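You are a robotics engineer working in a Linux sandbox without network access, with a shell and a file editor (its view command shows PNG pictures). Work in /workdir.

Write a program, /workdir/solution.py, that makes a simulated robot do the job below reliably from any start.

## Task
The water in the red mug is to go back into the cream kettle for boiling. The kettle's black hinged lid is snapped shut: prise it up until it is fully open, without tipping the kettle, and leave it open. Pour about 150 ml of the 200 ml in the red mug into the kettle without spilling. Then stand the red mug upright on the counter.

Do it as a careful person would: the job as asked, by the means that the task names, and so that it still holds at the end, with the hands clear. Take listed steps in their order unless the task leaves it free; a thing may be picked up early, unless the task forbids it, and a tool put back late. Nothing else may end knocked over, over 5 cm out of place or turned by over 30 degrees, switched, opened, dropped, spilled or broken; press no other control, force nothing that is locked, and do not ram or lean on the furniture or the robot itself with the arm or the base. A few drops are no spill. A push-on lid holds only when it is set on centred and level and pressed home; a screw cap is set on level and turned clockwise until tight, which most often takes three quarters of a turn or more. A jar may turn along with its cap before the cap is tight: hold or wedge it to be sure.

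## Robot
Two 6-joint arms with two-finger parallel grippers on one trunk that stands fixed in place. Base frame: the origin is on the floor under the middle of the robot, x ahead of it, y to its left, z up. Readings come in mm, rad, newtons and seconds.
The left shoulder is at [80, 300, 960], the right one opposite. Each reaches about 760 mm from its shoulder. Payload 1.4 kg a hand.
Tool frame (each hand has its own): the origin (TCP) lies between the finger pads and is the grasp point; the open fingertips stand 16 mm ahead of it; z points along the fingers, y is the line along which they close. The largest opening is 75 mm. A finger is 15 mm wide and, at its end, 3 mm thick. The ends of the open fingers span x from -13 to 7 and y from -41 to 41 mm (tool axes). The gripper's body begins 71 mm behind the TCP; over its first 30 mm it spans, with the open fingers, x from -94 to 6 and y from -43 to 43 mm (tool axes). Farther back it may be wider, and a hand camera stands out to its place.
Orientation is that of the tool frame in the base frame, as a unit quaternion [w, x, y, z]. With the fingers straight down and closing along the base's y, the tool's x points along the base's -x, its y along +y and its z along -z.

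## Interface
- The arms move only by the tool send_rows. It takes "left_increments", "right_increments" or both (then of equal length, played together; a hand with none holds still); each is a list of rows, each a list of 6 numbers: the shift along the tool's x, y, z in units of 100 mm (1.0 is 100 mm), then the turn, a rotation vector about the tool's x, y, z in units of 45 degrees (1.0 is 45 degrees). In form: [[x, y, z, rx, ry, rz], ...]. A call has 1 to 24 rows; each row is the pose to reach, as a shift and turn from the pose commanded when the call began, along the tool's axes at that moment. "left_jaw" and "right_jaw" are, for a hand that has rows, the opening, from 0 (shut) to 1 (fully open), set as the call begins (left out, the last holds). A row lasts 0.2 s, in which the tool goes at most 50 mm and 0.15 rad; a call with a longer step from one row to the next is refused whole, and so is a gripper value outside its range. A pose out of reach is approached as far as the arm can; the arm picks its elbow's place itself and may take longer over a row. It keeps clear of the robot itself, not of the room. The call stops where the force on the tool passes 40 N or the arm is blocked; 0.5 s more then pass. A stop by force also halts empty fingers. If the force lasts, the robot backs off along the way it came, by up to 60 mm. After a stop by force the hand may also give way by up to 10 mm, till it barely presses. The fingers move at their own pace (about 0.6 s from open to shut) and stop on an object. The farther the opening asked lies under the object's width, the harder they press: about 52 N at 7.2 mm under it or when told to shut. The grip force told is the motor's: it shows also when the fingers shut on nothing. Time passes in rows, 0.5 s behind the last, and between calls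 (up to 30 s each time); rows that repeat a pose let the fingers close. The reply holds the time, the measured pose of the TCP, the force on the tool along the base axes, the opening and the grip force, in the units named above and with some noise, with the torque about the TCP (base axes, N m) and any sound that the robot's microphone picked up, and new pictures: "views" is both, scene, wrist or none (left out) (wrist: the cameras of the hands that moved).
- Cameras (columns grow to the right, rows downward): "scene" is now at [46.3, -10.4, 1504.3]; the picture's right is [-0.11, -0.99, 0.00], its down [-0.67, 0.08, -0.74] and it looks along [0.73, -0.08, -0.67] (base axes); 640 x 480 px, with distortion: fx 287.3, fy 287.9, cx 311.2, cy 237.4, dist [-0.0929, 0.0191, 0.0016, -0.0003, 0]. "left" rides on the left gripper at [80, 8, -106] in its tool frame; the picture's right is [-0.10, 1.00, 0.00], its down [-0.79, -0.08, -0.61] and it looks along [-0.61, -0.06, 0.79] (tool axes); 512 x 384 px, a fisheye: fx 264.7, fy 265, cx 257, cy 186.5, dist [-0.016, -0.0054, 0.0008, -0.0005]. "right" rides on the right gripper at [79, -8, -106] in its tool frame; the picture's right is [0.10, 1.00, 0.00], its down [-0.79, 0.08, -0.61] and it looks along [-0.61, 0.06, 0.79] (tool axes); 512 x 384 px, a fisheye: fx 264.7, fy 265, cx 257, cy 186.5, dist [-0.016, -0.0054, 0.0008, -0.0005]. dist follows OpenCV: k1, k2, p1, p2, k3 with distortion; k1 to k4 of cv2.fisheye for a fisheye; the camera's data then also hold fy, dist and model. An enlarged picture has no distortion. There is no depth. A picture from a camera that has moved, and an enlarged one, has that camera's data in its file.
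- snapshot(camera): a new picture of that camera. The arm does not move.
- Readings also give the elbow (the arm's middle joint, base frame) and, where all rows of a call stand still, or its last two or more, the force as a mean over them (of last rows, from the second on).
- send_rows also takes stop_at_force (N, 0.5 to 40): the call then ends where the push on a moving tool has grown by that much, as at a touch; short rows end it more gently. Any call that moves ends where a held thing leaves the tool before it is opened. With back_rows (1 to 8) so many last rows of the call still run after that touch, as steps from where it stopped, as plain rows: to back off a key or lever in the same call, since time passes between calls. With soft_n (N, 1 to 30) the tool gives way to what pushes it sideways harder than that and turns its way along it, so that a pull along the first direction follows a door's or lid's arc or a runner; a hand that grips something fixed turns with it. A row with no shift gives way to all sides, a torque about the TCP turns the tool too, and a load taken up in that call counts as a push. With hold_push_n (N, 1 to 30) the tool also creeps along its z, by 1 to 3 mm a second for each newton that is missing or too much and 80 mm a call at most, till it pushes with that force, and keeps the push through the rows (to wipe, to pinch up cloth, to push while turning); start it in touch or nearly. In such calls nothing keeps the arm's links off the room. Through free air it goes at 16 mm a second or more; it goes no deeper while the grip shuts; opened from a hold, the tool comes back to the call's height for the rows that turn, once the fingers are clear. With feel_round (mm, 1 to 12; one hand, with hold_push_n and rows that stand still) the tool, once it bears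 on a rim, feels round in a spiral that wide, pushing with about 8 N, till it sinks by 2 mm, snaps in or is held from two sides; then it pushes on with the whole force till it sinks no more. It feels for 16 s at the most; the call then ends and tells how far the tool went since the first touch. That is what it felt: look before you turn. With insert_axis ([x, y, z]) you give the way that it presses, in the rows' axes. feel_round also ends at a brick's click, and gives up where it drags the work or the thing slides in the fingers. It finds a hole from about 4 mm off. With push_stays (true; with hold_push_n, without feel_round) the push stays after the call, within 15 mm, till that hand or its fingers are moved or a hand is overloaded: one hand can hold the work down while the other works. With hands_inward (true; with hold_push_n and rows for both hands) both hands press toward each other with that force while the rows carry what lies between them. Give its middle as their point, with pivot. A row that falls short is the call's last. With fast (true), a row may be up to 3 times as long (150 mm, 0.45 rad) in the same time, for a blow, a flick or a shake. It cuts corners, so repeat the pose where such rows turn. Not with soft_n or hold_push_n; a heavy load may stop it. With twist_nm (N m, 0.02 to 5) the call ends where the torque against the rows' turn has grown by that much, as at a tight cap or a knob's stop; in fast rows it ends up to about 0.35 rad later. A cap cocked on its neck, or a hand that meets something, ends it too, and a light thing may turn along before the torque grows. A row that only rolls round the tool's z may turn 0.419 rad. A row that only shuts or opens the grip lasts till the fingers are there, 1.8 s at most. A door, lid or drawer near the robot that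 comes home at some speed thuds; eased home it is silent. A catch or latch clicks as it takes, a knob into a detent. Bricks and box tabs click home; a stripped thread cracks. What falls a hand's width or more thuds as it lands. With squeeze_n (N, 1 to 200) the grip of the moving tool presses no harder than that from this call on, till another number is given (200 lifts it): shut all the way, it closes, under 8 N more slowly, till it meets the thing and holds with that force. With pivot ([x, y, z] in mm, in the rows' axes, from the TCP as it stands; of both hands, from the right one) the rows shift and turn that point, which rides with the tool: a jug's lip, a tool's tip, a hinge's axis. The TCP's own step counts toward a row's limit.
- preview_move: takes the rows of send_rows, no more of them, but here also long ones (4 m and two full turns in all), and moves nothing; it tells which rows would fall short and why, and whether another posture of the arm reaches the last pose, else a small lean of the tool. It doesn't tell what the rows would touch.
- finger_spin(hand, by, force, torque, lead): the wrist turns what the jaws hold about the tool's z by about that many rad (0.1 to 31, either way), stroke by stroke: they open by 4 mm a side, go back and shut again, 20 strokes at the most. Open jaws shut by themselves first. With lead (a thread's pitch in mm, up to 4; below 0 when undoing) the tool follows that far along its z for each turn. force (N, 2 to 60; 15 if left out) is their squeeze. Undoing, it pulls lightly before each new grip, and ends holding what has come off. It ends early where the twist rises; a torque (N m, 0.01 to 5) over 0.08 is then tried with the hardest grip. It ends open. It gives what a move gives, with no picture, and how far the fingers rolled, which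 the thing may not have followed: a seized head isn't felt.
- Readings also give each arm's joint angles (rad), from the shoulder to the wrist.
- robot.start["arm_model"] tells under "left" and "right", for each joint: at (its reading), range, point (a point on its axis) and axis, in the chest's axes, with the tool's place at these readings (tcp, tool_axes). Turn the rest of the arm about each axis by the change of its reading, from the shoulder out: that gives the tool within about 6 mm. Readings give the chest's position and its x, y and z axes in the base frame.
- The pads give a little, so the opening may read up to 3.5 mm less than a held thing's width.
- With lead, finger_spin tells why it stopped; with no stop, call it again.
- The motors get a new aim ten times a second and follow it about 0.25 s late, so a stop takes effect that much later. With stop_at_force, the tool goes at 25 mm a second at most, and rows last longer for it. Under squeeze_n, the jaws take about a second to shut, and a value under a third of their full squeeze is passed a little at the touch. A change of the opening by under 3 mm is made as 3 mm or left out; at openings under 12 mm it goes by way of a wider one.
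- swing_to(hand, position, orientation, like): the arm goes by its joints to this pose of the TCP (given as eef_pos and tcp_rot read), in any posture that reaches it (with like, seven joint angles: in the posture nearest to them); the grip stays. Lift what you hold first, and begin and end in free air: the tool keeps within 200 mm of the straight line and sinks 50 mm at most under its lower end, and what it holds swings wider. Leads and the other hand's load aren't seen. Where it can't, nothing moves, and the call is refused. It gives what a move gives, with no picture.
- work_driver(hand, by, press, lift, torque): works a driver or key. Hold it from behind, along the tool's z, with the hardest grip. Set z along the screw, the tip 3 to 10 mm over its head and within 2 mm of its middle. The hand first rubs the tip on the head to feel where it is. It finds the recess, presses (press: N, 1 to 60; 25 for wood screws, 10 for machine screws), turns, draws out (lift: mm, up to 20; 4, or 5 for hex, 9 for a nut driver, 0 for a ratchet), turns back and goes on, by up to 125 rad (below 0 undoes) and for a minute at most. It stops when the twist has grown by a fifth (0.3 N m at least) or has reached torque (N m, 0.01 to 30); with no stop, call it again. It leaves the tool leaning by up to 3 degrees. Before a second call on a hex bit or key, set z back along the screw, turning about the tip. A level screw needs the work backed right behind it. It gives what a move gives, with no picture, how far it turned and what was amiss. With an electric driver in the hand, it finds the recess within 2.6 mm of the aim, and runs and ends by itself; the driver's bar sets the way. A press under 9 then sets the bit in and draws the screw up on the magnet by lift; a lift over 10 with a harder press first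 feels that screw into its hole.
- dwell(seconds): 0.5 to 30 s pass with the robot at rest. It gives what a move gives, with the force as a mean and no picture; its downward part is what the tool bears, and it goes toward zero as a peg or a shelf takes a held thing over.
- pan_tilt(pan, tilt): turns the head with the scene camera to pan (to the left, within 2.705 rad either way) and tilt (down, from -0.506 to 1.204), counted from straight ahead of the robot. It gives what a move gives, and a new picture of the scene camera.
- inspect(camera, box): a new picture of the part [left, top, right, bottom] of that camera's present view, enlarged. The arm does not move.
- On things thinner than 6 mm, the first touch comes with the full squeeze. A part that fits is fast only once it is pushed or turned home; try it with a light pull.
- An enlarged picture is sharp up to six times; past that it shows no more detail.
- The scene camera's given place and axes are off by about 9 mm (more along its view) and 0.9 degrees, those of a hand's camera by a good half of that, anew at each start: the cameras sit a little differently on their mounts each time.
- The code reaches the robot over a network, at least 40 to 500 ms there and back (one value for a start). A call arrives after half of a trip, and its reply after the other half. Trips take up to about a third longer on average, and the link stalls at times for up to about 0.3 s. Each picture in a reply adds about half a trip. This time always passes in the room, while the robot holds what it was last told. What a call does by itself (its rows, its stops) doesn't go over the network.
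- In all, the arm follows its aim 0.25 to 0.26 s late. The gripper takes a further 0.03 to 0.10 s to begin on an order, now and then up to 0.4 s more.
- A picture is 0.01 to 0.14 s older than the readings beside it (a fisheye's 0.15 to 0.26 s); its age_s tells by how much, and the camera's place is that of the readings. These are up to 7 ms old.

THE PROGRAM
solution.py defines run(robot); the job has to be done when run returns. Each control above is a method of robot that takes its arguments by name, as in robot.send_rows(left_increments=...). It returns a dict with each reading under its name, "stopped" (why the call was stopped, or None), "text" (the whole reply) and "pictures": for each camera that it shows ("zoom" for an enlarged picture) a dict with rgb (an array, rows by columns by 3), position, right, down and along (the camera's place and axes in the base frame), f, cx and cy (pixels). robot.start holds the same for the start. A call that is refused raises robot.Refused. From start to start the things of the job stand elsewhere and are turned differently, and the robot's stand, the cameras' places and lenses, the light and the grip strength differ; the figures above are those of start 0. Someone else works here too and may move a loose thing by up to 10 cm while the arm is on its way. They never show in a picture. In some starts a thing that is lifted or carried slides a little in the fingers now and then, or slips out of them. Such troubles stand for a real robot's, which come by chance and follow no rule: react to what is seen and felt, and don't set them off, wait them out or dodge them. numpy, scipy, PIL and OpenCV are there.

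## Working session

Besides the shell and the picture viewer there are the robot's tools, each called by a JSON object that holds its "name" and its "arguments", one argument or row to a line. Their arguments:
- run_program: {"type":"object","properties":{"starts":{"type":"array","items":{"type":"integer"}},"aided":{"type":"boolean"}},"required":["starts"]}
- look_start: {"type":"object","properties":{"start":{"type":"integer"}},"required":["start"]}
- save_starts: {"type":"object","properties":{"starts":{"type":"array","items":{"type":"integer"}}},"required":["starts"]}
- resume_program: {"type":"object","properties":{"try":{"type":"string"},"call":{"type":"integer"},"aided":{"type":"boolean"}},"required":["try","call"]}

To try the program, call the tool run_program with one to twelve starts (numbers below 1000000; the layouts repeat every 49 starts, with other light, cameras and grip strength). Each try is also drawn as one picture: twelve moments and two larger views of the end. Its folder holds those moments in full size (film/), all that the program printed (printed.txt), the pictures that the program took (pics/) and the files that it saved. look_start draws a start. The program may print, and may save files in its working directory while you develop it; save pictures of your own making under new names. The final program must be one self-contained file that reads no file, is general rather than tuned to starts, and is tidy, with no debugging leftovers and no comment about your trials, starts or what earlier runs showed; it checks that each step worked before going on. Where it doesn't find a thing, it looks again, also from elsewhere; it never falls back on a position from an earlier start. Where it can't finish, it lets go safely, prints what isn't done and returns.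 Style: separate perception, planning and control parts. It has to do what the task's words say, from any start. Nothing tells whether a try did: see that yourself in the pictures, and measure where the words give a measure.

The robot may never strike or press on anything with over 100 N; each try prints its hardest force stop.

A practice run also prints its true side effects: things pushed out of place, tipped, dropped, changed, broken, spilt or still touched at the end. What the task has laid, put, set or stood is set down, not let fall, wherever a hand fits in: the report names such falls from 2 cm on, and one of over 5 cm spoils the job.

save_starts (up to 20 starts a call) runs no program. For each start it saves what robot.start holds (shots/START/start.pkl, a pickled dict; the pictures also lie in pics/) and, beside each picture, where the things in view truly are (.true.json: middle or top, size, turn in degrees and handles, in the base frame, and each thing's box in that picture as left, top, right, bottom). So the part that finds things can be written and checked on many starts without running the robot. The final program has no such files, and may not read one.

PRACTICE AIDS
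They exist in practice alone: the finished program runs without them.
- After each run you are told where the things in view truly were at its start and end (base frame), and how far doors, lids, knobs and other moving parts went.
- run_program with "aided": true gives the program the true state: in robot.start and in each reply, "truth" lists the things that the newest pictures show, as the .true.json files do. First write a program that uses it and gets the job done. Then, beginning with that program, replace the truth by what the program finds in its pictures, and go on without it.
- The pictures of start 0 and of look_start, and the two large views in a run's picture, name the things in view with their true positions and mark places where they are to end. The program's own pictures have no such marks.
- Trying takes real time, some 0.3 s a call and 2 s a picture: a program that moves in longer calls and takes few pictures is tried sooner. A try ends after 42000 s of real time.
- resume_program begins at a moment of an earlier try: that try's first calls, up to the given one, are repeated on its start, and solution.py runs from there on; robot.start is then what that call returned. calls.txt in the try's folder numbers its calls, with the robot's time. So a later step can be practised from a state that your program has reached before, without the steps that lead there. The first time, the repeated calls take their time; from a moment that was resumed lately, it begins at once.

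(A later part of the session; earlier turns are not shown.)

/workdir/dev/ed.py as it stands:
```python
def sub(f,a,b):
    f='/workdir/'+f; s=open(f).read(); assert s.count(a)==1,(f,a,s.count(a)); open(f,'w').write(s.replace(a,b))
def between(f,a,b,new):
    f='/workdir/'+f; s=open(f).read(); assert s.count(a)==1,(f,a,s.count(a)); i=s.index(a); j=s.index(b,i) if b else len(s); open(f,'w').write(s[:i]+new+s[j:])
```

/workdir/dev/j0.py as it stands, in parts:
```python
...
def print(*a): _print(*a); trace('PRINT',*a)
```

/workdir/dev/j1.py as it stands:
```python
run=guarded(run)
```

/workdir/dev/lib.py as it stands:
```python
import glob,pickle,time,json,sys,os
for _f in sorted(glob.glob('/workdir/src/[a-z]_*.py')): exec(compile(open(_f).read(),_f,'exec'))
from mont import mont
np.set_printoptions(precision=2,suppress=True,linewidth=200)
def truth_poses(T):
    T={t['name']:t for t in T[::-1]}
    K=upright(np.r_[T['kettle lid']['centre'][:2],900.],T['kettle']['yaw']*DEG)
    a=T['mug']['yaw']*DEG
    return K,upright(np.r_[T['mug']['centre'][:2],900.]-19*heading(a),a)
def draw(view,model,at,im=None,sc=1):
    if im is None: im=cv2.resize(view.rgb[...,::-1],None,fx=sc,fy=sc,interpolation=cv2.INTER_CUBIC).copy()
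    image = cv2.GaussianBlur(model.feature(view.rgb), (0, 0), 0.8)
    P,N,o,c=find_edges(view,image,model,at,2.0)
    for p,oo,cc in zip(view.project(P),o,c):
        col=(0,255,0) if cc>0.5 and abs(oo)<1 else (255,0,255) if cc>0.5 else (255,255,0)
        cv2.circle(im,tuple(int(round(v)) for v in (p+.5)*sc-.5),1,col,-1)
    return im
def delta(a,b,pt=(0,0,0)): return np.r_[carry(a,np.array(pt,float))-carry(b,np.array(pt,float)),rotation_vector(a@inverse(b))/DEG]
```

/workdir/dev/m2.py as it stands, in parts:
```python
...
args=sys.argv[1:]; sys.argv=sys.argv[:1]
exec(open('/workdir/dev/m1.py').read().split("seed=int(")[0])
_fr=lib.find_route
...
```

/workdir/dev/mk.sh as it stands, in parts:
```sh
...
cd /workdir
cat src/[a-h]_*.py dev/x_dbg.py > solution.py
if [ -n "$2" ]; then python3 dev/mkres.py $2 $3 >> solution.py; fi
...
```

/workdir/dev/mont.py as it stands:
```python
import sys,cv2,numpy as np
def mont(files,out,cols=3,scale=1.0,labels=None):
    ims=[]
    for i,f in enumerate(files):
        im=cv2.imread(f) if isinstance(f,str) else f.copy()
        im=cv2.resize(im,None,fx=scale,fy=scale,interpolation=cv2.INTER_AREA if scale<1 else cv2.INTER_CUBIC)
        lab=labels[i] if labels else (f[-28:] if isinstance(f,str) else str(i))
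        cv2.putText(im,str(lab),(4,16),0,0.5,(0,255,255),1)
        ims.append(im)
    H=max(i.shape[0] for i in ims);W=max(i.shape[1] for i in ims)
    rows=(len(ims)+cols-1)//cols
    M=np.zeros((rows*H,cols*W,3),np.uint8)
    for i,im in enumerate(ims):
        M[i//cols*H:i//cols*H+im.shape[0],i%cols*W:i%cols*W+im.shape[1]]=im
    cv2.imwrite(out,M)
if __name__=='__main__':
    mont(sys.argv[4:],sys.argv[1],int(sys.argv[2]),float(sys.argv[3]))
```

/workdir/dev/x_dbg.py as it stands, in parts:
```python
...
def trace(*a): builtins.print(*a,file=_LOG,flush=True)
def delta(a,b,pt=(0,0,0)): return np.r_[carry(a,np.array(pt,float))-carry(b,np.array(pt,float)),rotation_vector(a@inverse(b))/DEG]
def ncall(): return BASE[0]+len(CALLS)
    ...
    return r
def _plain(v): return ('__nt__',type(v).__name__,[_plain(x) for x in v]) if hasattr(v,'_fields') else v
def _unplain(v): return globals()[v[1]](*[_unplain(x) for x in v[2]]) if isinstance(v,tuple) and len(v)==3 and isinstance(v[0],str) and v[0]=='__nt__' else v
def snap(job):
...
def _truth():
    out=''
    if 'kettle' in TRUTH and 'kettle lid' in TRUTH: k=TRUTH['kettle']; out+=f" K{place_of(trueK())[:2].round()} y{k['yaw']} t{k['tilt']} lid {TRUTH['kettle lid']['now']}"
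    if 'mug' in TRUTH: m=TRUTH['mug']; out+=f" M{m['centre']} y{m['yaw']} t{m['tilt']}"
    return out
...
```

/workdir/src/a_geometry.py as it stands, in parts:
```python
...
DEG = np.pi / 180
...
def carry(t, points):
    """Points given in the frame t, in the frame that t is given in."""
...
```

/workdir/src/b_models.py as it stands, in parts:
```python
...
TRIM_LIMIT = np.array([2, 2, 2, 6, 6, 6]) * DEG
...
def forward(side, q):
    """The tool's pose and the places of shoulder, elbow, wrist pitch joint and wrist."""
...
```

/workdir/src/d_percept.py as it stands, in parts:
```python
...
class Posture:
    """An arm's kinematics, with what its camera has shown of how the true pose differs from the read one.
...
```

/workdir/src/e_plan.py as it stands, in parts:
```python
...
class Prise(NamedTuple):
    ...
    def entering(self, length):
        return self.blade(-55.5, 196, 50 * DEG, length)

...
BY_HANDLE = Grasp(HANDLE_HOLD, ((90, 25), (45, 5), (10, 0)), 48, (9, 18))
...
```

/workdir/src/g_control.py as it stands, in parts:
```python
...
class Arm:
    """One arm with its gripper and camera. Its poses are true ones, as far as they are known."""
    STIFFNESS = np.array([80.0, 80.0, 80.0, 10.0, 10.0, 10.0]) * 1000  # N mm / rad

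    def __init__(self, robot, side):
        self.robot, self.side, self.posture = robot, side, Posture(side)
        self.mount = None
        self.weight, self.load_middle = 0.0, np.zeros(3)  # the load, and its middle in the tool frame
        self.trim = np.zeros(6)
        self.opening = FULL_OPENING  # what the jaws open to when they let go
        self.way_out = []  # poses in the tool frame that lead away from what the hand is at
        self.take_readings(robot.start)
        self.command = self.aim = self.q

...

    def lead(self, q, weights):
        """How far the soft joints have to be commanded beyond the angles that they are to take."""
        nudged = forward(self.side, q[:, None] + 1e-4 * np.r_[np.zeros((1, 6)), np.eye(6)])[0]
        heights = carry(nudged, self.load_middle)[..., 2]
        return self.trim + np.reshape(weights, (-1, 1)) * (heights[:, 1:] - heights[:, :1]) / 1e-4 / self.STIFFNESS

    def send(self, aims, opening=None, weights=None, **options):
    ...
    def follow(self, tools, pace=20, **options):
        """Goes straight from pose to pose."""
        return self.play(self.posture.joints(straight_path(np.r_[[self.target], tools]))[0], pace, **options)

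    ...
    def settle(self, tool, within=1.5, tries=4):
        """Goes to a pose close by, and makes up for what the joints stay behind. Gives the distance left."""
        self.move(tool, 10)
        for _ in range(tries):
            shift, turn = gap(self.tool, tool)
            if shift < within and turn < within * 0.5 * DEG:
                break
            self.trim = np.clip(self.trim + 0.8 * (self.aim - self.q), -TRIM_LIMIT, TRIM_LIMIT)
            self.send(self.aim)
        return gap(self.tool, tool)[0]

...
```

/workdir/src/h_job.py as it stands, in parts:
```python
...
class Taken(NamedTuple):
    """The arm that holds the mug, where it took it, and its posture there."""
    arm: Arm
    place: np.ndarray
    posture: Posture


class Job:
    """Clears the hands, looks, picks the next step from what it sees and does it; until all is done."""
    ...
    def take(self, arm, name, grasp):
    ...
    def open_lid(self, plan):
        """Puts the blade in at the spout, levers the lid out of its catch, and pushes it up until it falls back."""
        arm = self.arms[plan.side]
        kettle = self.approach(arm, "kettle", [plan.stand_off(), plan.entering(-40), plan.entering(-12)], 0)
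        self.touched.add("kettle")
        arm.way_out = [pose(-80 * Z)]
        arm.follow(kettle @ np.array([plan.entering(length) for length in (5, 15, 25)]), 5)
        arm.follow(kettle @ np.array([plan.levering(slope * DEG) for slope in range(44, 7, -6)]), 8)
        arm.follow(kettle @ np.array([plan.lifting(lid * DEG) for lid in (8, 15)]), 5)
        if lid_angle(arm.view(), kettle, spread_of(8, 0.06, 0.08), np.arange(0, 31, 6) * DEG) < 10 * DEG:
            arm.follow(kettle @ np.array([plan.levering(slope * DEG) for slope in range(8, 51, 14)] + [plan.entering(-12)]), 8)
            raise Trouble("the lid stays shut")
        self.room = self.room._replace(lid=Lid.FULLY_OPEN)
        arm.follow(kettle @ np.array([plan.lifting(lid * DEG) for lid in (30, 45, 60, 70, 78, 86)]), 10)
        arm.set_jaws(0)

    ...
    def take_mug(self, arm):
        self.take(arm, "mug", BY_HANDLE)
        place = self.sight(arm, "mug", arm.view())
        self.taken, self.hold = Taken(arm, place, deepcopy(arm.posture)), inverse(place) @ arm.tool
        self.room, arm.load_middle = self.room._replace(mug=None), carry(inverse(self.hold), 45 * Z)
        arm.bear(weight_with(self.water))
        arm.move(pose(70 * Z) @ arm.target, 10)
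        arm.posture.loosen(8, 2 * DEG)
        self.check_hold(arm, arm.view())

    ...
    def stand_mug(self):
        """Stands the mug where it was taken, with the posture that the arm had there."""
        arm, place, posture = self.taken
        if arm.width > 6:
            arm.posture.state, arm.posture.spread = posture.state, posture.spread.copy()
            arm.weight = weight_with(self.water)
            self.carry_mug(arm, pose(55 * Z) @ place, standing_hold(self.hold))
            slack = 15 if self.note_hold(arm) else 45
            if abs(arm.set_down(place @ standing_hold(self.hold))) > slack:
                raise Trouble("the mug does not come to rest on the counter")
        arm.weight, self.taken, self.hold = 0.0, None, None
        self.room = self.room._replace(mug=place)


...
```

```bash
cd /workdir; dev/r w3 runs/022_start36 8 52 | cut -c1-200; dev/r v4 runs/022_start36 14 100 0.9
```

```text
9 r tool [ 405.9  -23.7 1184.2] pitch 46.0 read [ 405.9  -23.7 1184.2] q-aim [-0.3 -2.5  2.8] cmd-q [ 0.2 -0.1  1.  -0.8  0.1 -0.6] W 0.0 F [-2. -3. -4.] M [-1  1 -2]
10 r tool [ 410.6  -25.  1185.2] pitch 46.5 read [ 406.2  -24.  1184.3] q-aim [ 0.  -2.8  2.9] cmd-q [ 0.3 -0.2  1.1 -0.9 -0.  -0.4] W 0.0 F [-1.2 -1.3 -2.2] M [-4  2 -6]
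11 r tool [ 427.4   15.5 1145.6] pitch 45.6 read [ 422.9   16.6 1144.8] q-aim [-1.7 -2.8  6.3] cmd-q [ 0.1  0.6  0.5 -0.6 -0.1  0.4] W 0.0 F [ 0.8 -0.1  1.8] M [-2  7  7]
12 r tool [ 430.2   19.9 1137.4] pitch 46.0 read [ 425.7   21.  1136.6] q-aim [ 1.1  1.6 -1.9] cmd-q [ 0.   0.2  0.2 -0.1 -0.1  0.2] W 0.0 F [5.  3.8 5.9] M [-9  3  4]
13 r tool [ 430.4   19.5 1136.5] pitch 46.2 read [ 425.9   20.6 1135.7] q-aim [ 1.3  1.2 -2.8] cmd-q [ 0.1 -0.   0.1  0.2 -0.2  0.1] W 0.0 F [1.4 0.1 0. ] M [1 2 2]
14 r tool [ 430.1   19.2 1136.2] pitch 46.4 read [ 425.6   20.3 1135.5] q-aim [ 1.   0.9 -3. ] cmd-q [ 0.1 -0.4  0.2  0.1 -0.2  0.1] W 0.0 F [-0.3 -0.2 -0.3] M [ 5 -4  2]
15 r tool [ 429.4   18.5 1136.8] pitch 46.5 read [ 424.9   19.6 1136. ] q-aim [ 0.3  0.2 -2.5] cmd-q [ 0.1 -0.7  0.3 -0.1 -0.1  0.1] W 0.0 F [1.9 1.1 1.6] M [2 1 1]
16 r tool [ 429.3   18.5 1136.8] pitch 46.5 read [ 424.8   19.6 1136. ] q-aim [ 0.2  0.2 -2.5] cmd-q [ 0.1 -0.6  0.3 -0.1 -0.1  0.1] W 0.0 F [1.7 0.4 1.2] M [4 1 3]
17 r tool [ 443.4   21.9 1125.7] pitch 45.7 read [ 440.    22.5 1127. ] q-aim [-2.8 -2.4  7.8] cmd-q [-0.   0.2  1.1 -1.   0.1 -0.3] W 0.0 F [2.2 3.7 4.8] M [-12   5  -6]
18 r tool [ 446.1   23.3 1117.8] pitch 45.9 read [ 442.7   23.9 1119.2] q-aim [-0.1 -1.  -0. ] cmd-q [ 0.   0.4  0.4 -0.4  0.2 -0.2] W 0.0 F [-5.6 -4.7 -5.8] M [  4  -6 -10]
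19 r tool [ 446.1   23.3 1117.7] pitch 46.0 read [ 442.7   23.9 1119.1] q-aim [-0.1 -1.  -0.1] cmd-q [-0.   0.4  0.4 -0.4  0.4 -0.3] W 0.0 F [-2.9 -2.7 -2.7] M [-1  1 -3]
20 r tool [ 446.6   23.7 1118.1] pitch 46.0 read [ 444.1   23.  1118.9] q-aim [ 0.  -0.1  0.3] cmd-q [-0.   0.2  0.8 -0.6  0.2 -0.2] W 0.0 F [0.6 0.6 1.3] M [-5  5 -8]
21 r tool [ 464.4   31.8 1108.4] pitch 43.8 read [ 462.    31.2 1109.2] q-aim [-4.6 -0.1 18.8] cmd-q [-0.3  1.9  1.3 -0.7  0.1 -0.3] W 0.0 F [-5.9 -3.1  1.1] M [-2  4 -9]
23 r tool [ 471.1   32.9 1102.8] pitch 7.0 read [ 470.7   33.1 1103.3] q-aim [-1.5 -0.3  4. ] cmd-q [ 0.   0.6  0.8 -0.6 -0.3 -0.3] W 0.0 F [ 0.8 -0.7  2.6] M [-4 15  5]
24 r tool [ 477.1   34.4 1106.5] pitch 7.3 read [ 476.6   34.6 1107. ] q-aim [-3.2 -1.5 -3.3] cmd-q [-0.1  0.5 -0.6  0.5  0.1 -0.1] W 0.0 F [ 0.5 -0.1  0.3] M [-3  0  0]
25 r tool [ 477.3   34.2 1106.4] pitch 7.3 read [ 476.8   34.4 1106.9] q-aim [-3.  -1.7 -3.4] cmd-q [-0.1  0.5 -0.6  0.6  0.1 -0.1] W 0.0 F [-2.7 -2.5 -1.5] M [ 1 -5 -3]
27 r tool [ 452.    24.9 1108.1] pitch 46.5 read [ 449.5   24.2 1108.9] q-aim [ 5.4  1.1 -9.7] cmd-q [ 0.2 -0.6 -0.2  0.7  0.4  0.5] W 0.0 F [-0.2 -0.4 -1.9] M [  5 -12   4]
32 r tool [ 414.3  -14.8 1163.9] pitch 47.0 read [ 411.5  -15.7 1164.4] q-aim [  3.8   3.7 -11.5] cmd-q [-0.2 -0.5 -0.9  0.7  0.5 -0.1] W 0.0 F [-1.9 -0.7 -4.4] M [ 0 -8 -3]
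34 r tool [ 212.3 -496.  1017.7] pitch 79.8 read [ 214.6 -493.4 1018.8] q-aim [ 2.2 -1.3 -0. ] cmd-q [-0.  -0.6  0.5  0.  -0.3  0.3] W 0.0 F [ 2.4 -2.9  1.9] M [ 2 -2  8]
39 r tool [ 425.3  -13.7 1183.4] pitch 45.9 read [ 422.4  -14.6 1183.9] q-aim [-1.4 -2.8  2. ] cmd-q [ 0.1  0.6 -0.4 -0.   0.1 -0.3] W 0.0 F [-1.2 -2.7 -2.6] M [-3  2  1]
41 r tool [ 425.3  -13.8 1183.4] pitch 45.9 read [ 422.4  -14.7 1183.9] q-aim [-1.4 -2.9  2. ] cmd-q [ 0.1  0.6 -0.4 -0.   0.1 -0.3] W 0.0 F [-0.2 -0.9 -0.7] M [-1  2 -8]
42 r tool [ 426.6  -14.7 1185. ] pitch 45.9 read [ 422.3  -14.4 1183.9] q-aim [-1.5 -2.6  2. ] cmd-q [ 0.2  0.6 -0.4 -0.1 -0.1 -0.2] W 0.0 F [-0.9 -1.6 -2. ] M [-1  1  0]
43 r tool [ 447.4   27.  1145.3] pitch 45.6 read [ 443.4   27.4 1144.4] q-aim [-2.4 -1.6  5.9] cmd-q [ 0.1  0.4  0.7 -0.7 -0.5  0.1] W 0.0 F [-0.6 -1.5  0.5] M [-6  5  8]
44 r tool [ 450.3   28.1 1138.9] pitch 45.8 read [ 446.3   28.5 1138. ] q-aim [ 0.5 -0.5 -0.5] cmd-q [ 0.2  0.8 -0.4  0.2 -0.6  0.2] W 0.0 F [-2.6 -2.4 -0.4] M [-1  3  4]
45 r tool [ 450.2   28.3 1139. ] pitch 45.8 read [ 446.2   28.7 1138.1] q-aim [ 0.4 -0.3 -0.4] cmd-q [ 0.2  0.8 -0.3  0.1 -0.6  0.1] W 0.0 F [ 0.3 -0.3  0.2] M [-3  7  7]
46 r tool [ 465.9   34.9 1119. ] pitch 45.7 read [ 462.6   34.2 1119.2] q-aim [-0.9  0.3  1.1] cmd-q [-0.1  0.8 -0.1 -0.  -0.  -0.3] W 0.0 F [-5.6 -5.  -6. ] M [ 7 -5 -1]
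47 r tool [ 466.    35.  1117.4] pitch 45.9 read [ 462.7   34.3 1117.6] q-aim [-0.8  0.4 -0.5] cmd-q [-0.1  0.7 -0.2  0.   0.  -0.3] W 0.0 F [-3.8 -2.  -2.4] M [ 4  2 -2]
48 r tool [ 467.5   35.2 1116.9] pitch 45.9 read [ 465.    33.1 1117.6] q-aim [ 0.4  1.1 -1. ] cmd-q [-0.1  0.3  0.3 -0.2  0.  -0.3] W 0.0 F [-5.2 -4.2 -5. ] M [ 5 -7 -7]
49 r tool [ 489.5   43.2 1099. ] pitch 44.6 read [ 487.3   41.2 1099.9] q-aim [0.1 1.  9.4] cmd-q [-0.2  1.   0.7  0.1  0.3 -0.2] W 0.0 F [-1.8 -1.1  0.3] M [-11   7  -8]
51 r tool [ 491.5   44.5 1107.6] pitch 6.4 read [ 492.3   43.8 1108.2] q-aim [-1.7  1.1  8.7] cmd-q [-0.   1.   0.9 -0.4 -0.7 -0.4] W 0.0 F [-0.4 -0.6  2.6] M [-7 17  9]
52 r tool [ 496.5   46.4 1108.2] pitch 7.3 read [ 497.3   45.6 1108.9] q-aim [-4.3  0.2 -1.6] cmd-q [-0.3  0.9 -0.7  0.3 -0.3 -0.3] W 0.0 F [-4.4 -3.3 -1.5] M [ 8 -8 -1]
12
```

View /workdir/out/v1.png

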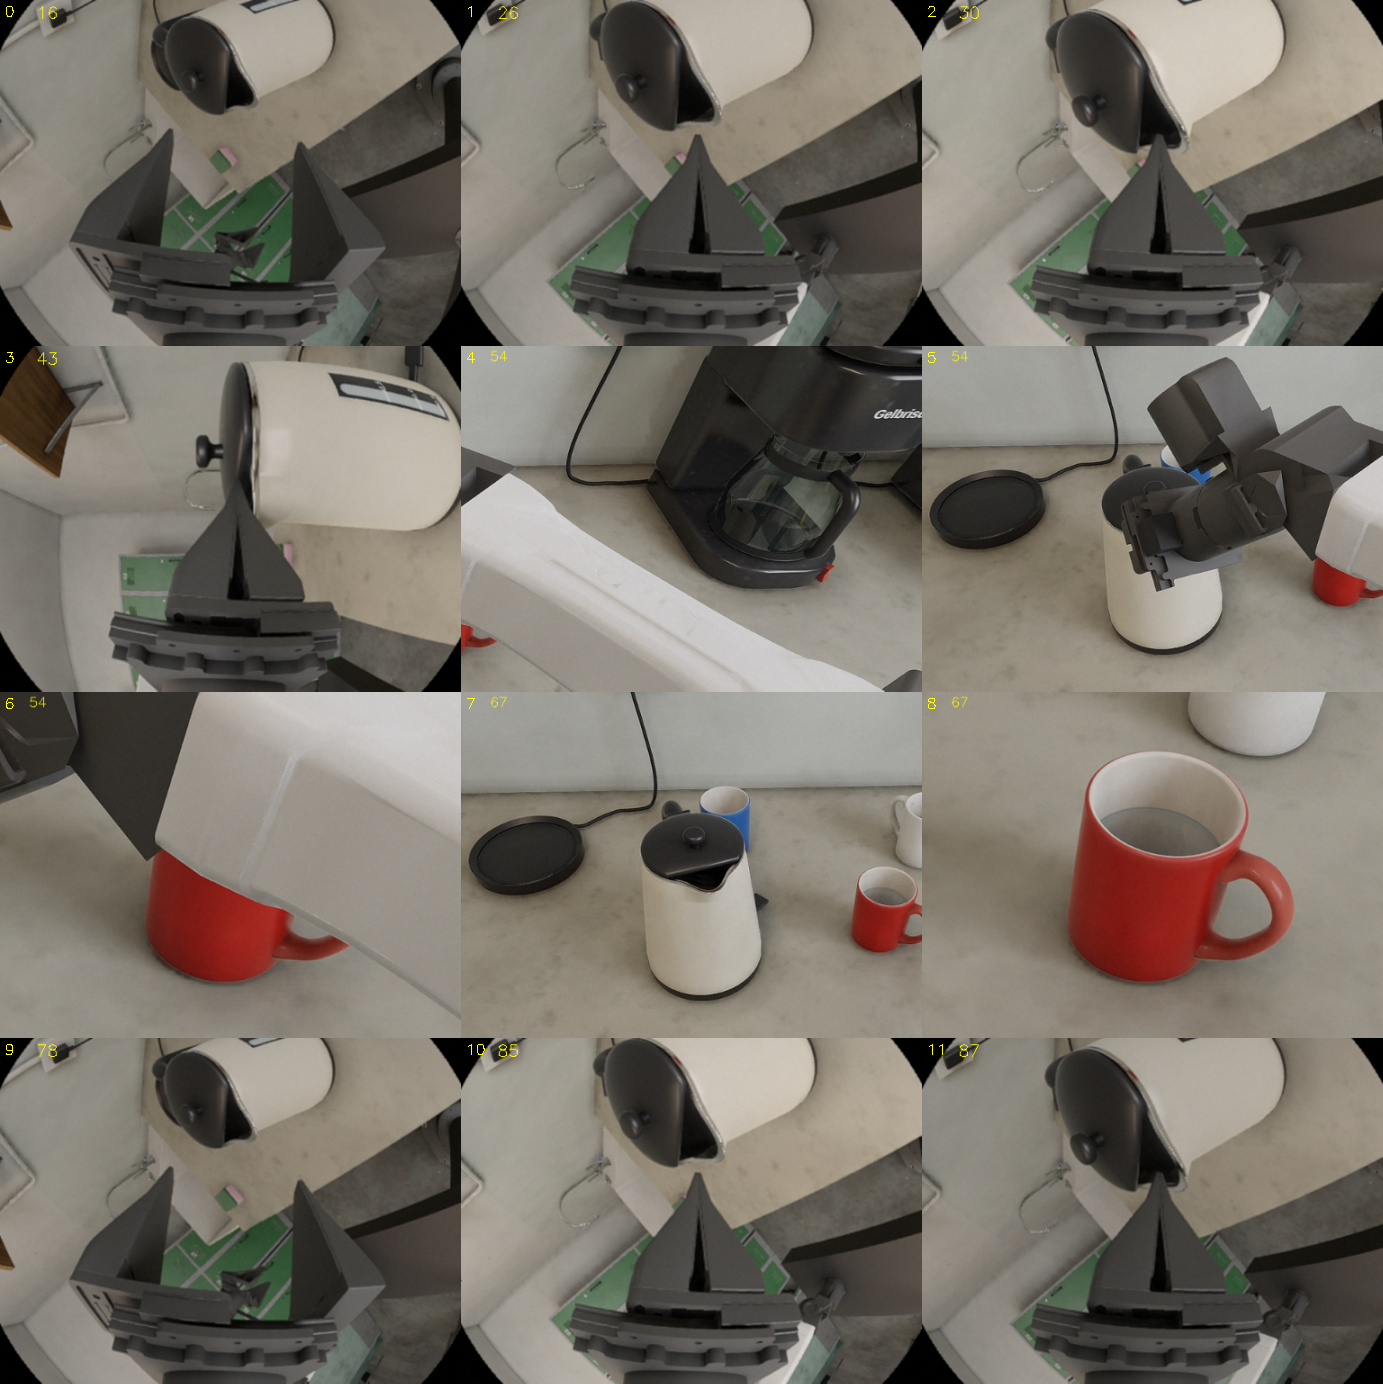

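```bash
cd /workdir; sed -n 1,110p src/c_things.py
```

```text
def brightness(rgb):
    return np.log(rgb.astype(np.float32).mean(-1) + 25)


def redness(rgb):
    rgb = rgb.astype(np.float32)
    return (rgb[..., 0] - np.maximum(rgb[..., 1], rgb[..., 2])) / (rgb.sum(-1) + 30)


class Lid:
    """The kettle's lid at an angle, in the kettle's frame."""
    HINGE = np.array([58.0, 0.0, 199.0])
    FULLY_OPEN = 82 * DEG
    RADIUS, BRIM_Z, RISE, CUT = 58.7, 198.7, 8.8, -43.0
    PLUG_R, PLUG_Z = 52.0, 191.5
    KNOB = np.array([-14.5, 0.0, 221.5])
    KNOB_R, KNOB_HALF, NECK_R = 11.7, 5.7, 4.9
    CONTRAST = {"dark": 0.35}
    feature = staticmethod(brightness)

    def __init__(self, angle):
        self.angle, self.pose = angle, turn_about(self.HINGE, angle * Y)
        self.undo = inverse(self.pose)

    def disc_distance(self, points):
        points = carry(self.undo, points)
        radius = norm(points[..., :2])
        top = 209 - 6 * np.minimum(radius / 56, 1) ** 2
        return corner_distance(np.maximum(radius - 56, self.CUT - points[..., 0]),
                               np.maximum(points[..., 2] - top, 193 - points[..., 2]))

    def knob_distance(self, points):
        return segment_distance(carry(self.undo, points), self.KNOB - 10 * Z, self.KNOB - 3 * Z) - 12

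    def outline(self, eye):
        lines = Outline(carry(self.undo, eye))
        rings = [(self.PLUG_R, self.PLUG_Z), (self.RADIUS, self.BRIM_Z - 2)]
        rings += [(self.RADIUS * np.cos(a), self.BRIM_Z + self.RISE * np.sin(a)) for a in np.linspace(0, 1.4, 8)]
        cloud = np.concatenate([r * heading(np.arange(0, 360, 6) * DEG) + z * Z for r, z in rings])
        lines.hull(np.maximum(cloud, (self.CUT, -np.inf, 0)), "dark")
        disc = len(lines.result()[0])
        lines.spheroid(self.KNOB, self.KNOB_R, self.KNOB_HALF, 28, "dark")
        lines.keep(lambda p: norm((p - self.KNOB)[:, :2]) + 3 * (p[:, 2] - self.KNOB[2] + self.KNOB_HALF) > 12)
        lines.tube(np.linspace(self.KNOB - 13 * Z, self.KNOB - 8 * Z, 3), self.NECK_R, "dark")
        points, normals, kinds = lines.result()
        over_spout = (points[:, 0] < self.CUT + 1) & (self.angle < 5 * DEG)
        points, normals = carry(self.pose, points), normals @ self.pose[:3, :3].T
        # Black on black shows no edge: drop what has the knob or the disc before or behind it.
        behind = points - 130 * unit(eye - points)
        seen = np.r_[~hidden(eye, behind[:disc], self.knob_distance, 260, 1.0),
                     ~hidden(eye, behind[disc:], self.disc_distance, 260, 1.5)]
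        seen &= ~hidden(eye, points, Kettle.body_distance, 220, -1.0) & (Kettle.body_distance(points) > 0.5) & ~over_spout
        return points[seen], normals[seen], kinds[seen]


class Kettle:
    """Its frame lies on the counter under the middle of its mouth, with x toward the handle.

    With no angle given for the lid, the outline is that of the parts which do not depend on it.
    """
    HEIGHT, FOOT_RADIUS, RIM_RADIUS, BAND = 196.0, 79.3, 59.6, 16.2
    RING_R, RING_Z = 58.6, 195.8
    BASE_R, BASE_Z = 78.3, 1.9
    MOUTH_R, MOUTH_Z = 56.0, 195.5
    SPOUT = np.array([(-48.0, 29.0), (-58.0, 19.0), (-68.0, 9.5), (-73.0, 3.0)])
    HANDLE = np.array([(62, 176.7), (80, 178.6), (95.6, 179.7), (107.1, 176.5), (116.5, 168.5), (121.8, 156.3),
                       (124.1, 115), (126.5, 75), (124.7, 60), (116, 48.3), (103.6, 42.1), (79, 36.1)])
    HANDLE_RADIUS = 11.1
    SWITCH = np.array([(32, -71, 22), (50, -110, 24)], float)
    MIDDLE = np.array([0.0, 0.0, 150.0])
    CONTRAST = {"dark": 0.35, "faint": 0.1}
    feature = staticmethod(brightness)

    def __init__(self, lid=None):
        self.lid = lid

    @classmethod
    def body_distance(cls, points):
        return cone_distance(points, cls.HEIGHT, cls.FOOT_RADIUS + 1, cls.RIM_RADIUS)

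    @classmethod
    def handle_distance(cls, points):
        return polyline_distance(points, np.insert(cls.HANDLE[[0, 2, 4, 5, 7, 9, 11]], 1, 0, axis=1)) - cls.HANDLE_RADIUS

    def distance(self, points):
        lid = Lid(self.lid)
        return np.minimum.reduce([self.body_distance(points), self.handle_distance(points),
                                  lid.disc_distance(points), lid.knob_distance(points),
                                  segment_distance(points, (-50, 0, 180), (-68, 0, 184)) - 13,
                                  segment_distance(points, *self.SWITCH) - 14])

    def outline(self, eye):
        lines = Outline(eye)
        heights = np.linspace(25, 175, 16)
        lines.flanks(heights, np.interp(heights, [self.BAND, self.HEIGHT], [self.FOOT_RADIUS, self.RIM_RADIUS]), "faint", -1)
        near = lines.arc_facing_eye(65 * DEG, 22)
        lines.ring(self.FOOT_RADIUS, self.BAND, near, "dark", (0, 1))
        lines.ring(self.BASE_R, self.BASE_Z, near, "dark", (0, -1))
        lines.tube(strip_y(self.HANDLE, 7)[1:-1], self.HANDLE_RADIUS, "dark")
        if self.lid is not None and self.lid < 5 * DEG:
            half = np.arccos(self.RING_R / max(norm(eye[:2]), 70))
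            lines.ring(self.RING_R, self.RING_Z, lines.arc_facing_eye(half, 28), "dark", (0, -1))
            lines.keep(lambda p: (p[:, 0] > Lid.CUT + 3) & (p[:, 0] < 55))
        if self.lid is not None and eye[2] > self.HEIGHT + 20:
            side = np.r_[self.MOUTH_R * heading(np.arange(24, 140, 8) * DEG)[:, :2], self.SPOUT]
            mouth = resample(np.r_[side, side[::-1] * (1, -1)], 5)
            lines.curve(np.insert(mouth, 2, self.MOUTH_Z, axis=1), np.insert(mouth, 2, 0, axis=1), "dark")
            lines.keep(lambda p: (p[:, 0] < Lid.CUT - 2) | (self.lid > 60 * DEG))
```

```bash
cd /workdir; cat > dev/z4.py <<'E'
from lib import *
# joint lag (cmd-q) against the direction in which the command moved
import glob
rows=[]
for f in sorted(glob.glob('runs/0[12]*/log.pkl')):
    try: S=pickle.load(open(f,'rb'))['sent']
    except Exception as e: continue
    last={}
    for e in S:
        if 'cmd' not in e or 'load' not in e: continue
        p=last.get(e['side']); last[e['side']]=e
        if p is None or np.any(e['load'][0]) or e.get('width',75)>2 and e.get('width',75)<24: continue
        rows.append(np.r_[e['q']-p['q'],e['cmd']-e['q'],e['cmd']-p['cmd']]/DEG)
R=np.array(rows); print(len(R))
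for j in range(6):
    dq,lag=R[:,j],R[:,6+j]
    print(j,[f'{lo}..{hi}: {np.median(lag[m]):+.2f}±{(np.percentile(lag[m],84)-np.percentile(lag[m],16))/2:.2f} n{m.sum()}' for lo,hi in((-99,-8),(-8,-1),(-1,-.2),(.2,1),(1,8),(8,99)) for m in [(dq>lo)&(dq<hi)] if m.sum()>3])
E
dev/r z4
```

```text
506
0 ['-99..-8: -0.18±0.21 n27', '-8..-1: -0.18±0.10 n32', '-1..-0.2: -0.15±0.17 n48', '0.2..1: +0.16±0.15 n46', '1..8: +0.14±0.16 n32', '8..99: +0.21±0.13 n27']
1 ['-99..-8: -0.37±0.68 n29', '-8..-1: -0.58±0.63 n53', '-1..-0.2: -0.64±0.53 n37', '0.2..1: +0.56±0.24 n64', '1..8: +0.61±0.23 n54', '8..99: +0.58±0.36 n28']
2 ['-99..-8: -0.46±0.55 n40', '-8..-1: -0.43±0.33 n55', '-1..-0.2: -0.41±0.49 n55', '0.2..1: +0.39±0.34 n54', '1..8: +0.64±0.46 n72', '8..99: +0.62±0.40 n34']
3 ['-99..-8: -0.62±0.51 n52', '-8..-1: -0.50±0.41 n81', '-1..-0.2: -0.39±0.39 n61', '0.2..1: +0.06±0.64 n55', '1..8: +0.29±0.41 n35', '8..99: +0.37±0.28 n39']
4 ['-99..-8: -0.43±0.25 n21', '-8..-1: -0.37±0.26 n33', '-1..-0.2: -0.29±0.31 n60', '0.2..1: +0.34±0.31 n63', '1..8: +0.38±0.36 n37', '8..99: +0.36±0.17 n20']
5 ['-99..-8: -0.36±0.16 n25', '-8..-1: -0.37±0.19 n24', '-1..-0.2: -0.28±0.27 n61', '0.2..1: +0.15±0.24 n56', '1..8: +0.26±0.20 n37', '8..99: +0.32±0.22 n22']
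```

```bash
cd /workdir/dev; python3 - <<'E'
from ed import sub,between
sub('src/g_control.py','''    STIFFNESS = np.array([80.0, 80.0, 80.0, 10.0, 10.0, 10.0]) * 1000  # N mm / rad
''','''    STIFFNESS = np.array([80.0, 80.0, 80.0, 10.0, 10.0, 10.0]) * 1000  # N mm / rad
    FRICTION = np.array([0.14, 0.5, 0.42, 0.33, 0.3, 0.26]) * DEG  # how far it keeps each joint behind
''')
sub('src/g_control.py','''        self.trim = np.zeros(6)
        self.opening = FULL''','''        self.trim, self.sense = np.zeros(6), np.zeros(6)  # for each joint: a learnt offset, and the way it last turned
        self.opening = FULL''')
sub('src/g_control.py','''    def lead(self, q, weights):
        """How far the soft joints have to be commanded beyond the angles that they are to take."""
        nudged = forward(self.side, q[:, None] + 1e-4 * np.r_[np.zeros((1, 6)), np.eye(6)])[0]
        heights = carry(nudged, self.load_middle)[..., 2]
        return self.trim + np.reshape(weights, (-1, 1)) * (heights[:, 1:] - heights[:, :1]) / 1e-4 / self.STIFFNESS
''','''    def lead(self, aims, weights):
        """How far the soft joints have to be commanded beyond the angles that they are to take one after another."""
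        nudged = forward(self.side, aims[:, None] + 1e-4 * np.r_[np.zeros((1, 6)), np.eye(6)])[0]
        heights = carry(nudged, self.load_middle)[..., 2]
        leads = self.trim + np.reshape(weights, (-1, 1)) * (heights[:, 1:] - heights[:, :1]) / 1e-4 / self.STIFFNESS
        for lead, step in zip(leads, np.diff(aims, axis=0, prepend=[self.aim])):
            self.sense = np.clip(self.sense + step / (0.08 * DEG), -1, 1)
            lead += self.sense * self.FRICTION
        return leads
''')
sub('src/g_control.py','''            self.trim = np.clip(self.trim + 0.8 * (self.aim - self.q), -TRIM_LIMIT, TRIM_LIMIT)
''','''            behind = self.aim - self.q
            self.sense = np.where(np.abs(behind) > 0.15 * DEG, np.sign(behind), self.sense)
            self.trim = np.clip(self.trim + 0.8 * behind, -TRIM_LIMIT, TRIM_LIMIT)
''')
sub('src/h_job.py','''        arm.follow(kettle @ np.array([plan.entering(length) for length in (5, 15, 25)]), 5)
''','''        arm.settle(kettle @ plan.entering(2), 2.5, 2)
        arm.follow(kettle @ np.array([plan.entering(length) for length in (15, 25)]), 5)
''')
sub('src/h_job.py','''    """The arm that holds the mug, where it took it, and its posture there."""
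    arm: Arm
''','''    """The arm that holds the mug, where it took it, and its posture there."""
    side: str
''')
sub('src/h_job.py',"Taken(arm, place,","Taken(arm.side, place,")
sub('src/h_job.py','''        arm, place, posture = self.taken
''','''        side, place, posture = self.taken
        arm = self.arms[side]
''')
E
cd ..; cat >> dev/j0.py <<'E'
E
cat > dev/j2.py <<'E'


def _dry(s,arm):
    s.take(arm,'mug',BY_HANDLE); trace('   dry take',_truth()); s.poured=True
Job.pour_mug=_dry
_settle=Arm.settle
def _st(s,tool,*a,**k):
    n=ncall(); r=_settle(s,tool,*a,**k); trace('   settle',ncall()-n,round(r,1)); return r
Arm.settle=_st
_follow=Arm.follow
def _fo(s,tools,pace=20,**k):
    r=_follow(s,tools,pace,**k)
    if pace<10: trace('   follow',pace,'lag',delta(s.tool,s.target),_truth())
    return r
Arm.follow=_fo
E
python3 - <<'E'
import sys; sys.path.insert(0,'/workdir/dev')
from ed import sub
sub('dev/x_dbg.py',"def _plain(v): return ('__nt__',type(v).__name__,[_plain(x) for x in v]) if hasattr(v,'_fields') else v","def _plain(v): return ('__nt__',type(v).__name__,[_plain(x) for x in v]) if hasattr(v,'_fields') else ('__po__',v.side,v.__dict__) if isinstance(v,Posture) else v")
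sub('dev/x_dbg.py',"def _unplain(v): return globals()","def _mkpo(v): p=Posture(v[1]); p.__dict__.update(v[2]); return p\ndef _unplain(v): return _mkpo(v) if isinstance(v,tuple) and len(v)==3 and isinstance(v[0],str) and v[0]=='__po__' else globals()")
E
dev/r m1 0 | cut -c1-200; dev/mk.sh j0.py,j2.py,j1.py
```

```text
0 ok Kl-60 lid Mr+80 tipl[ 0 90 10 12] Kl+60 | K 3 4 | 226s wet 47 n 107 cpu 9
built
```

{"name": "run_program", "arguments": {
  "starts": [36,23,18,24],
  "aided": true
}}

```text
start 36: the program ran to its end; ended at 97 s after 54 calls; force stops 0; side effects: none; picture: runs/023_start36/film.png
truly, at the start (base frame, mm): kettle lid middle [512.0, 57.0, 1099.0], turned to -0.0 degrees (shut 0.0, open 82.0); mug middle [555.0, -196.0, 947.0], turned -130.0 degrees; kettle middle [539.0, 65.0, 998.0], turned 19.0 degrees; tea counter top [510.0, 0.0, 900.0], turned -90.0 degrees; sponge middle [450.0, 530.0, 916.0]; kettle switch middle [593.0, -18.0, 922.0], turned to -0.0 degrees (shut 0.0, open 14.0)
truly, at the end (base frame, mm): kettle lid middle [563.0, 75.0, 1156.0], turned to 81.9 degrees (shut 0.0, open 82.0); mug middle [555.0, -194.0, 947.0], turned -130.0 degrees; kettle middle [542.0, 67.0, 998.0], turned 19.0 degrees; sponge middle [450.0, 530.0, 916.0]
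truly, parts that move: kettle lid turns from 0 (shut) to 82 (open) degrees: -0 at the start, -0 to 81.9 on the way, 81.9 at the end; kettle switch turns from 0 (shut) to 14 (open) degrees: -0 at the start, -0 to -0 on the way, 0 at the end; coffee machine switch turns from -7 (shut) to 7 (open) degrees: -7 at the start, -7 to -7 on the way, -7 at the end; coffee machine lid turns from 0 (shut) to 100 (open) degrees: -0 at the start, -0 to -0 on the way, -0 at the end
Done: the lid is open, about 150 ml are in the kettle and the mug stands on the counter.

start 23: the program ran to its end; ended at 327 s after 176 calls; force stops 0; side effects: none; picture: runs/023_start23/film.png
truly, at the start (base frame, mm): kettle lid middle [597.0, 210.0, 1099.0], turned to -0.0 degrees (shut 0.0, open 82.0); mug middle [681.0, -152.0, 947.0], turned 179.0 degrees; kettle middle [569.0, 211.0, 998.0], turned 178.0 degrees; tea counter top [660.0, -50.0, 900.0], turned -90.0 degrees; kettle switch middle [548.0, 308.0, 922.0], turned to -0.0 degrees (shut 0.0, open 14.0); sponge middle [600.0, 480.0, 916.0]; left tea cupboard door middle [495.0, 345.0, 477.0], turned to 0.0 degrees (shut 0.0, open 100.0)
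truly, at the end (base frame, mm): kettle lid middle [552.0, 212.0, 1156.0], turned to 81.8 degrees (shut 0.0, open 82.0); mug middle [587.0, -71.0, 947.0], turned 156.0 degrees; kettle middle [574.0, 212.0, 998.0], turned 178.0 degrees; tea counter top [660.0, -50.0, 900.0], turned -90.0 degrees; kettle switch middle [553.0, 309.0, 922.0], turned to 0.0 degrees (shut 0.0, open 14.0); sponge middle [600.0, 480.0, 916.0]
truly, parts that move: kettle lid turns from 0 (shut) to 82 (open) degrees: -0 at the start, -0 to 82 on the way, 81.8 at the end; kettle switch turns from 0 (shut) to 14 (open) degrees: -0 at the start, -0 to -0 on the way, 0 at the end; left tea cupboard door turns from 0 (shut) to 100 (open) degrees: 0 at the start, 0 to 0 on the way, 0 at the end
Done: the lid is open, about 150 ml are in the kettle and the mug stands on the counter.

start 18: the program ran to its end; ended at 361 s after 164 calls; force stops 0; side effects: none; picture: runs/023_start18/film.png
truly, at the start (base frame, mm): kettle lid middle [525.0, 163.0, 1099.0], turned to -0.0 degrees (shut 0.0, open 82.0); mug middle [570.0, -132.0, 947.0], turned 84.0 degrees; kettle middle [497.0, 160.0, 998.0], turned -173.0 degrees; tea counter top [560.0, 50.0, 900.0], turned -90.0 degrees; kettle switch middle [461.0, 253.0, 922.0], turned to -0.0 degrees (shut 0.0, open 14.0); sponge middle [500.0, 580.0, 916.0]; mug middle [707.0, -220.0, 947.0], turned 38.0 degrees; parts carton middle [548.0, -294.0, 533.0], turned -93.0 degrees; left tea cupboard door middle [395.0, 445.0, 477.0], turned to 0.0 degrees (shut 0.0, open 100.0)
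truly, at the end (base frame, mm): kettle lid middle [484.0, 161.0, 1156.0], turned to 81.9 degrees (shut 0.0, open 82.0); mug middle [549.0, -149.0, 947.0], turned 142.0 degrees; kettle middle [505.0, 164.0, 998.0], turned -172.0 degrees; tea counter top [560.0, 50.0, 900.0], turned -90.0 degrees; sponge middle [500.0, 580.0, 916.0]; kettle switch middle [469.0, 257.0, 922.0], turned to 0.0 degrees (shut 0.0, open 14.0)
truly, parts that move: kettle lid turns from 0 (shut) to 82 (open) degrees: -0 at the start, -0 to 81.9 on the way, 81.9 at the end; kettle switch turns from 0 (shut) to 14 (open) degrees: -0 at the start, -0 to -0 on the way, 0 at the end; left tea cupboard door turns from 0 (shut) to 100 (open) degrees: 0 at the start, 0 to 0 on the way, 0 at the end
Trouble: the lid stays shut.
Done: the lid is open, about 150 ml are in the kettle and the mug stands on the counter.

start 24: the program ran to its end; ended at 372 s after 170 calls; force stops 0; side effects: none; picture: runs/023_start24/film.png
truly, at the start (base frame, mm): kettle lid middle [569.0, 244.0, 1099.0], turned to -0.0 degrees (shut 0.0, open 82.0); mug middle [446.0, -32.0, 947.0], turned -105.0 degrees; kettle middle [541.0, 243.0, 998.0], turned -175.0 degrees; tea counter top [560.0, 50.0, 900.0], turned -90.0 degrees; kettle switch middle [509.0, 337.0, 922.0], turned to -0.0 degrees (shut 0.0, open 14.0); sponge middle [500.0, 580.0, 916.0]; parts carton middle [548.0, -294.0, 533.0], turned -93.0 degrees; left tea cupboard door middle [395.0, 445.0, 477.0], turned to 0.0 degrees (shut 0.0, open 100.0)
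truly, at the end (base frame, mm): kettle lid middle [502.0, 230.0, 1156.0], turned to 81.9 degrees (shut 0.0, open 82.0); mug middle [426.0, -18.0, 947.0], turned -174.0 degrees; kettle middle [524.0, 233.0, 998.0], turned -174.0 degrees; tea counter top [560.0, 50.0, 900.0], turned -90.0 degrees; sponge middle [500.0, 580.0, 916.0]; kettle switch middle [489.0, 326.0, 922.0], turned to 0.0 degrees (shut 0.0, open 14.0)
truly, parts that move: kettle lid turns from 0 (shut) to 82 (open) degrees: -0 at the start, -0 to 82 on the way, 81.9 at the end; kettle switch turns from 0 (shut) to 14 (open) degrees: -0 at the start, -0 to -0 on the way, 0 at the end; left tea cupboard door turns from 0 (shut) to 100 (open) degrees: 0 at the start, 0 to 0 on the way, 0 at the end
Trouble: the lid stays shut.
Done: the lid is open, about 150 ml are in the kettle and the mug stands on the counter.
```

```bash
cd /workdir; for s in 18 24; do echo == $s; grep -v "^   standing\|File\|^    \|sees_moved" runs/023_start$s/trace.txt | sed 's/ M\[[^]]*\] y[-0-9.]* t[0-9]*$//' | cut -c1-170 | awk '/> open_lid/{f=1} f{print} /< open_lid/{exit}'; done
```

```text
== 18
63s #29 > open_lid
   look Kettle 0.58 span 60 off [ -5.  -10.    0.5  -0.5   0.8   1. ]
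   settle 2 1.4
   look Kettle 0.55 span 19 off [-1.2  0.8  1.4  0.2 -0.1  1.5]
   settle 2 1.2
   look Kettle 0.58 span 12 off [-0.5  0.3  2.  -0.3 -0.3 -0.4]
   settle 1 1.2
   settle 3 1.7
   follow 5 lag [ 4.1  4.  13.7 -0.5 -2.8  0.3]  K[543. 150.] y-106.0 t0 lid 0.0
   follow 8 lag [ 2.2  7.8  3.   0.1 -0.8  1.8]  K[544. 149.] y-106.0 t0 lid 8.6
   follow 5 lag [ 1.9  4.  -5.3 -0.2  1.1  1.1]  K[544. 149.] y-107.0 t0 lid 12.6
   lid_angle 6.0 [ 1. 17. 15.  8. -9. -6.] 0.63  K[544. 149.] y-107.0 t0 lid 12.7
   follow 8 lag [-1.8  0.4  0.7  0.  -0.3  0.2]  K[544. 149.] y-106.0 t0 lid 2.9
116s #50 ! open_lid Trouble('the lid stays shut')  K[544. 149.] y-106.0 t0 lid 2.9
PRINT Trouble: the lid stays shut.
127s #55 > survey
129s #58 < survey K[553. 154.] -106 lid 0 M[ 583. -150.] 85 water 202  K[544. 149.] y-106.0 t0 lid 2.9
129s #58 > open_lid
   look Kettle 0.54 span 48 off [-2.7  5.1 -0.4 -0.   0.8  0.9]
   settle 5 4.9
   look Kettle 0.5 span 19 off [ 2.2 -0.5 -1.3  0.1  0.  -1.2]
   settle 2 1.1
   look Kettle 0.48 span 12 off [-0.1 -0.2 -0.6 -0.  -0.2  1. ]
   settle 2 0.5
   look Kettle 0.5 span 12 off [-6.1  1.7  3.5 -0.8 -1.   4.9]
   settle 1 0.7
   look Kettle 0.52 span 12 off [ 4.1 -1.7  1.  -0.3 -1.2  5.4]
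   settle 1 1.2
   settle 2 2.3
   follow 5 lag [ 2.8  6.3 14.7 -0.2 -2.   0.7]  K[544. 148.] y-107.0 t0 lid 2.9
   follow 8 lag [ 4.7  8.8 -2.6 -0.   0.7  2. ]  K[547. 145.] y-108.0 t0 lid 6.8
   follow 5 lag [ 6.9 11.  -4.1  0.   0.9  2.4]  K[547. 140.] y-109.0 t0 lid 11.8
   lid_angle 12.0 [  4.  17.  18.  -2.  -4. -11.] 0.6  K[547. 140.] y-109.0 t0 lid 11.9
188s #86 < open_lid left 50 -1  K[547. 140.] y-109.0 t0 lid 81.9
== 24
66s #29 > open_lid
   look Kettle 0.65 span 60 off [-1.  -7.9  5.5  1.1  0.8 -1.1]
   settle 1 1.0
   look Kettle 0.59 span 17 off [ 1.4  1.6 -0.4 -0.3 -0.1 -0.7]
   settle 3 1.4
   look Kettle 0.54 span 12 off [-4.6  4.8  0.5  0.6  0.6  1.2]
   settle 3 1.4
   look Kettle 0.58 span 12 off [ 0.9  0.9  0.  -0.1 -0.1  0. ]
   settle 5 3.9
   settle 3 3.9
   follow 5 lag [ 4.7  3.5 19.3  0.4 -4.4  0.1]  K[554. 225.] y-104.0 t0 lid -0.0
   follow 8 lag [ 0.3 -4.3  0.1  0.3 -0.1  0. ]  K[554. 217.] y-104.0 t0 lid -0.0
   follow 5 lag [ 3.7  1.6 -7.1  0.   1.   1. ]  K[554. 217.] y-104.0 t0 lid -0.0
   lid_angle 0.0 [ -4. -21. -17. -10. -14. -14.] 0.3  K[554. 217.] y-104.0 t0 lid -0.0
   follow 8 lag [-0.9 -9.1 -2.8 -1.2  0.6 -1.4]  K[552. 220.] y-103.0 t0 lid -0.0
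130s #58 ! open_lid Trouble('the lid stays shut')  K[552. 220.] y-103.0 t0 lid -0.0
PRINT Trouble: the lid stays shut.
142s #63 > survey
143s #66 < survey K[545. 229.] -102 lid 0 M[446.  -9.] -105 water 197  K[552. 220.] y-103.0 t0 lid -0.0
143s #66 > open_lid
   look Kettle 0.61 span 46 off [ 2.6 -6.3 -0.9 -0.5  0.  -0.8]
   settle 5 3.1
   look Kettle 0.57 span 20 off [ 2.1  1.3 -0.2  0.1 -0.5 -0.9]
   settle 1 0.2
   look Kettle 0.52 span 12 off [-2.3  2.5  0.6  0.5  0.1  0.2]
   settle 3 1.2
   settle 1 2.4
   follow 5 lag [ 1.2  5.5 13.4  0.2 -2.2  0.8]  K[552. 220.] y-103.0 t0 lid -0.0
   follow 8 lag [ 1.9  3.3  3.3  0.4 -0.4  1.1]  K[554. 216.] y-104.0 t0 lid 9.1
   follow 5 lag [ 2.   1.7 -3.3  0.1  0.7  0.5]  K[554. 216.] y-104.0 t0 lid 14.0
   lid_angle 12.0 [-2.  1. 15.  6. -4. -6.] 0.59  K[554. 216.] y-104.0 t0 lid 14.1
195s #89 < open_lid left 50 -1  K[554. 216.] y-104.0 t0 lid 82.0
```

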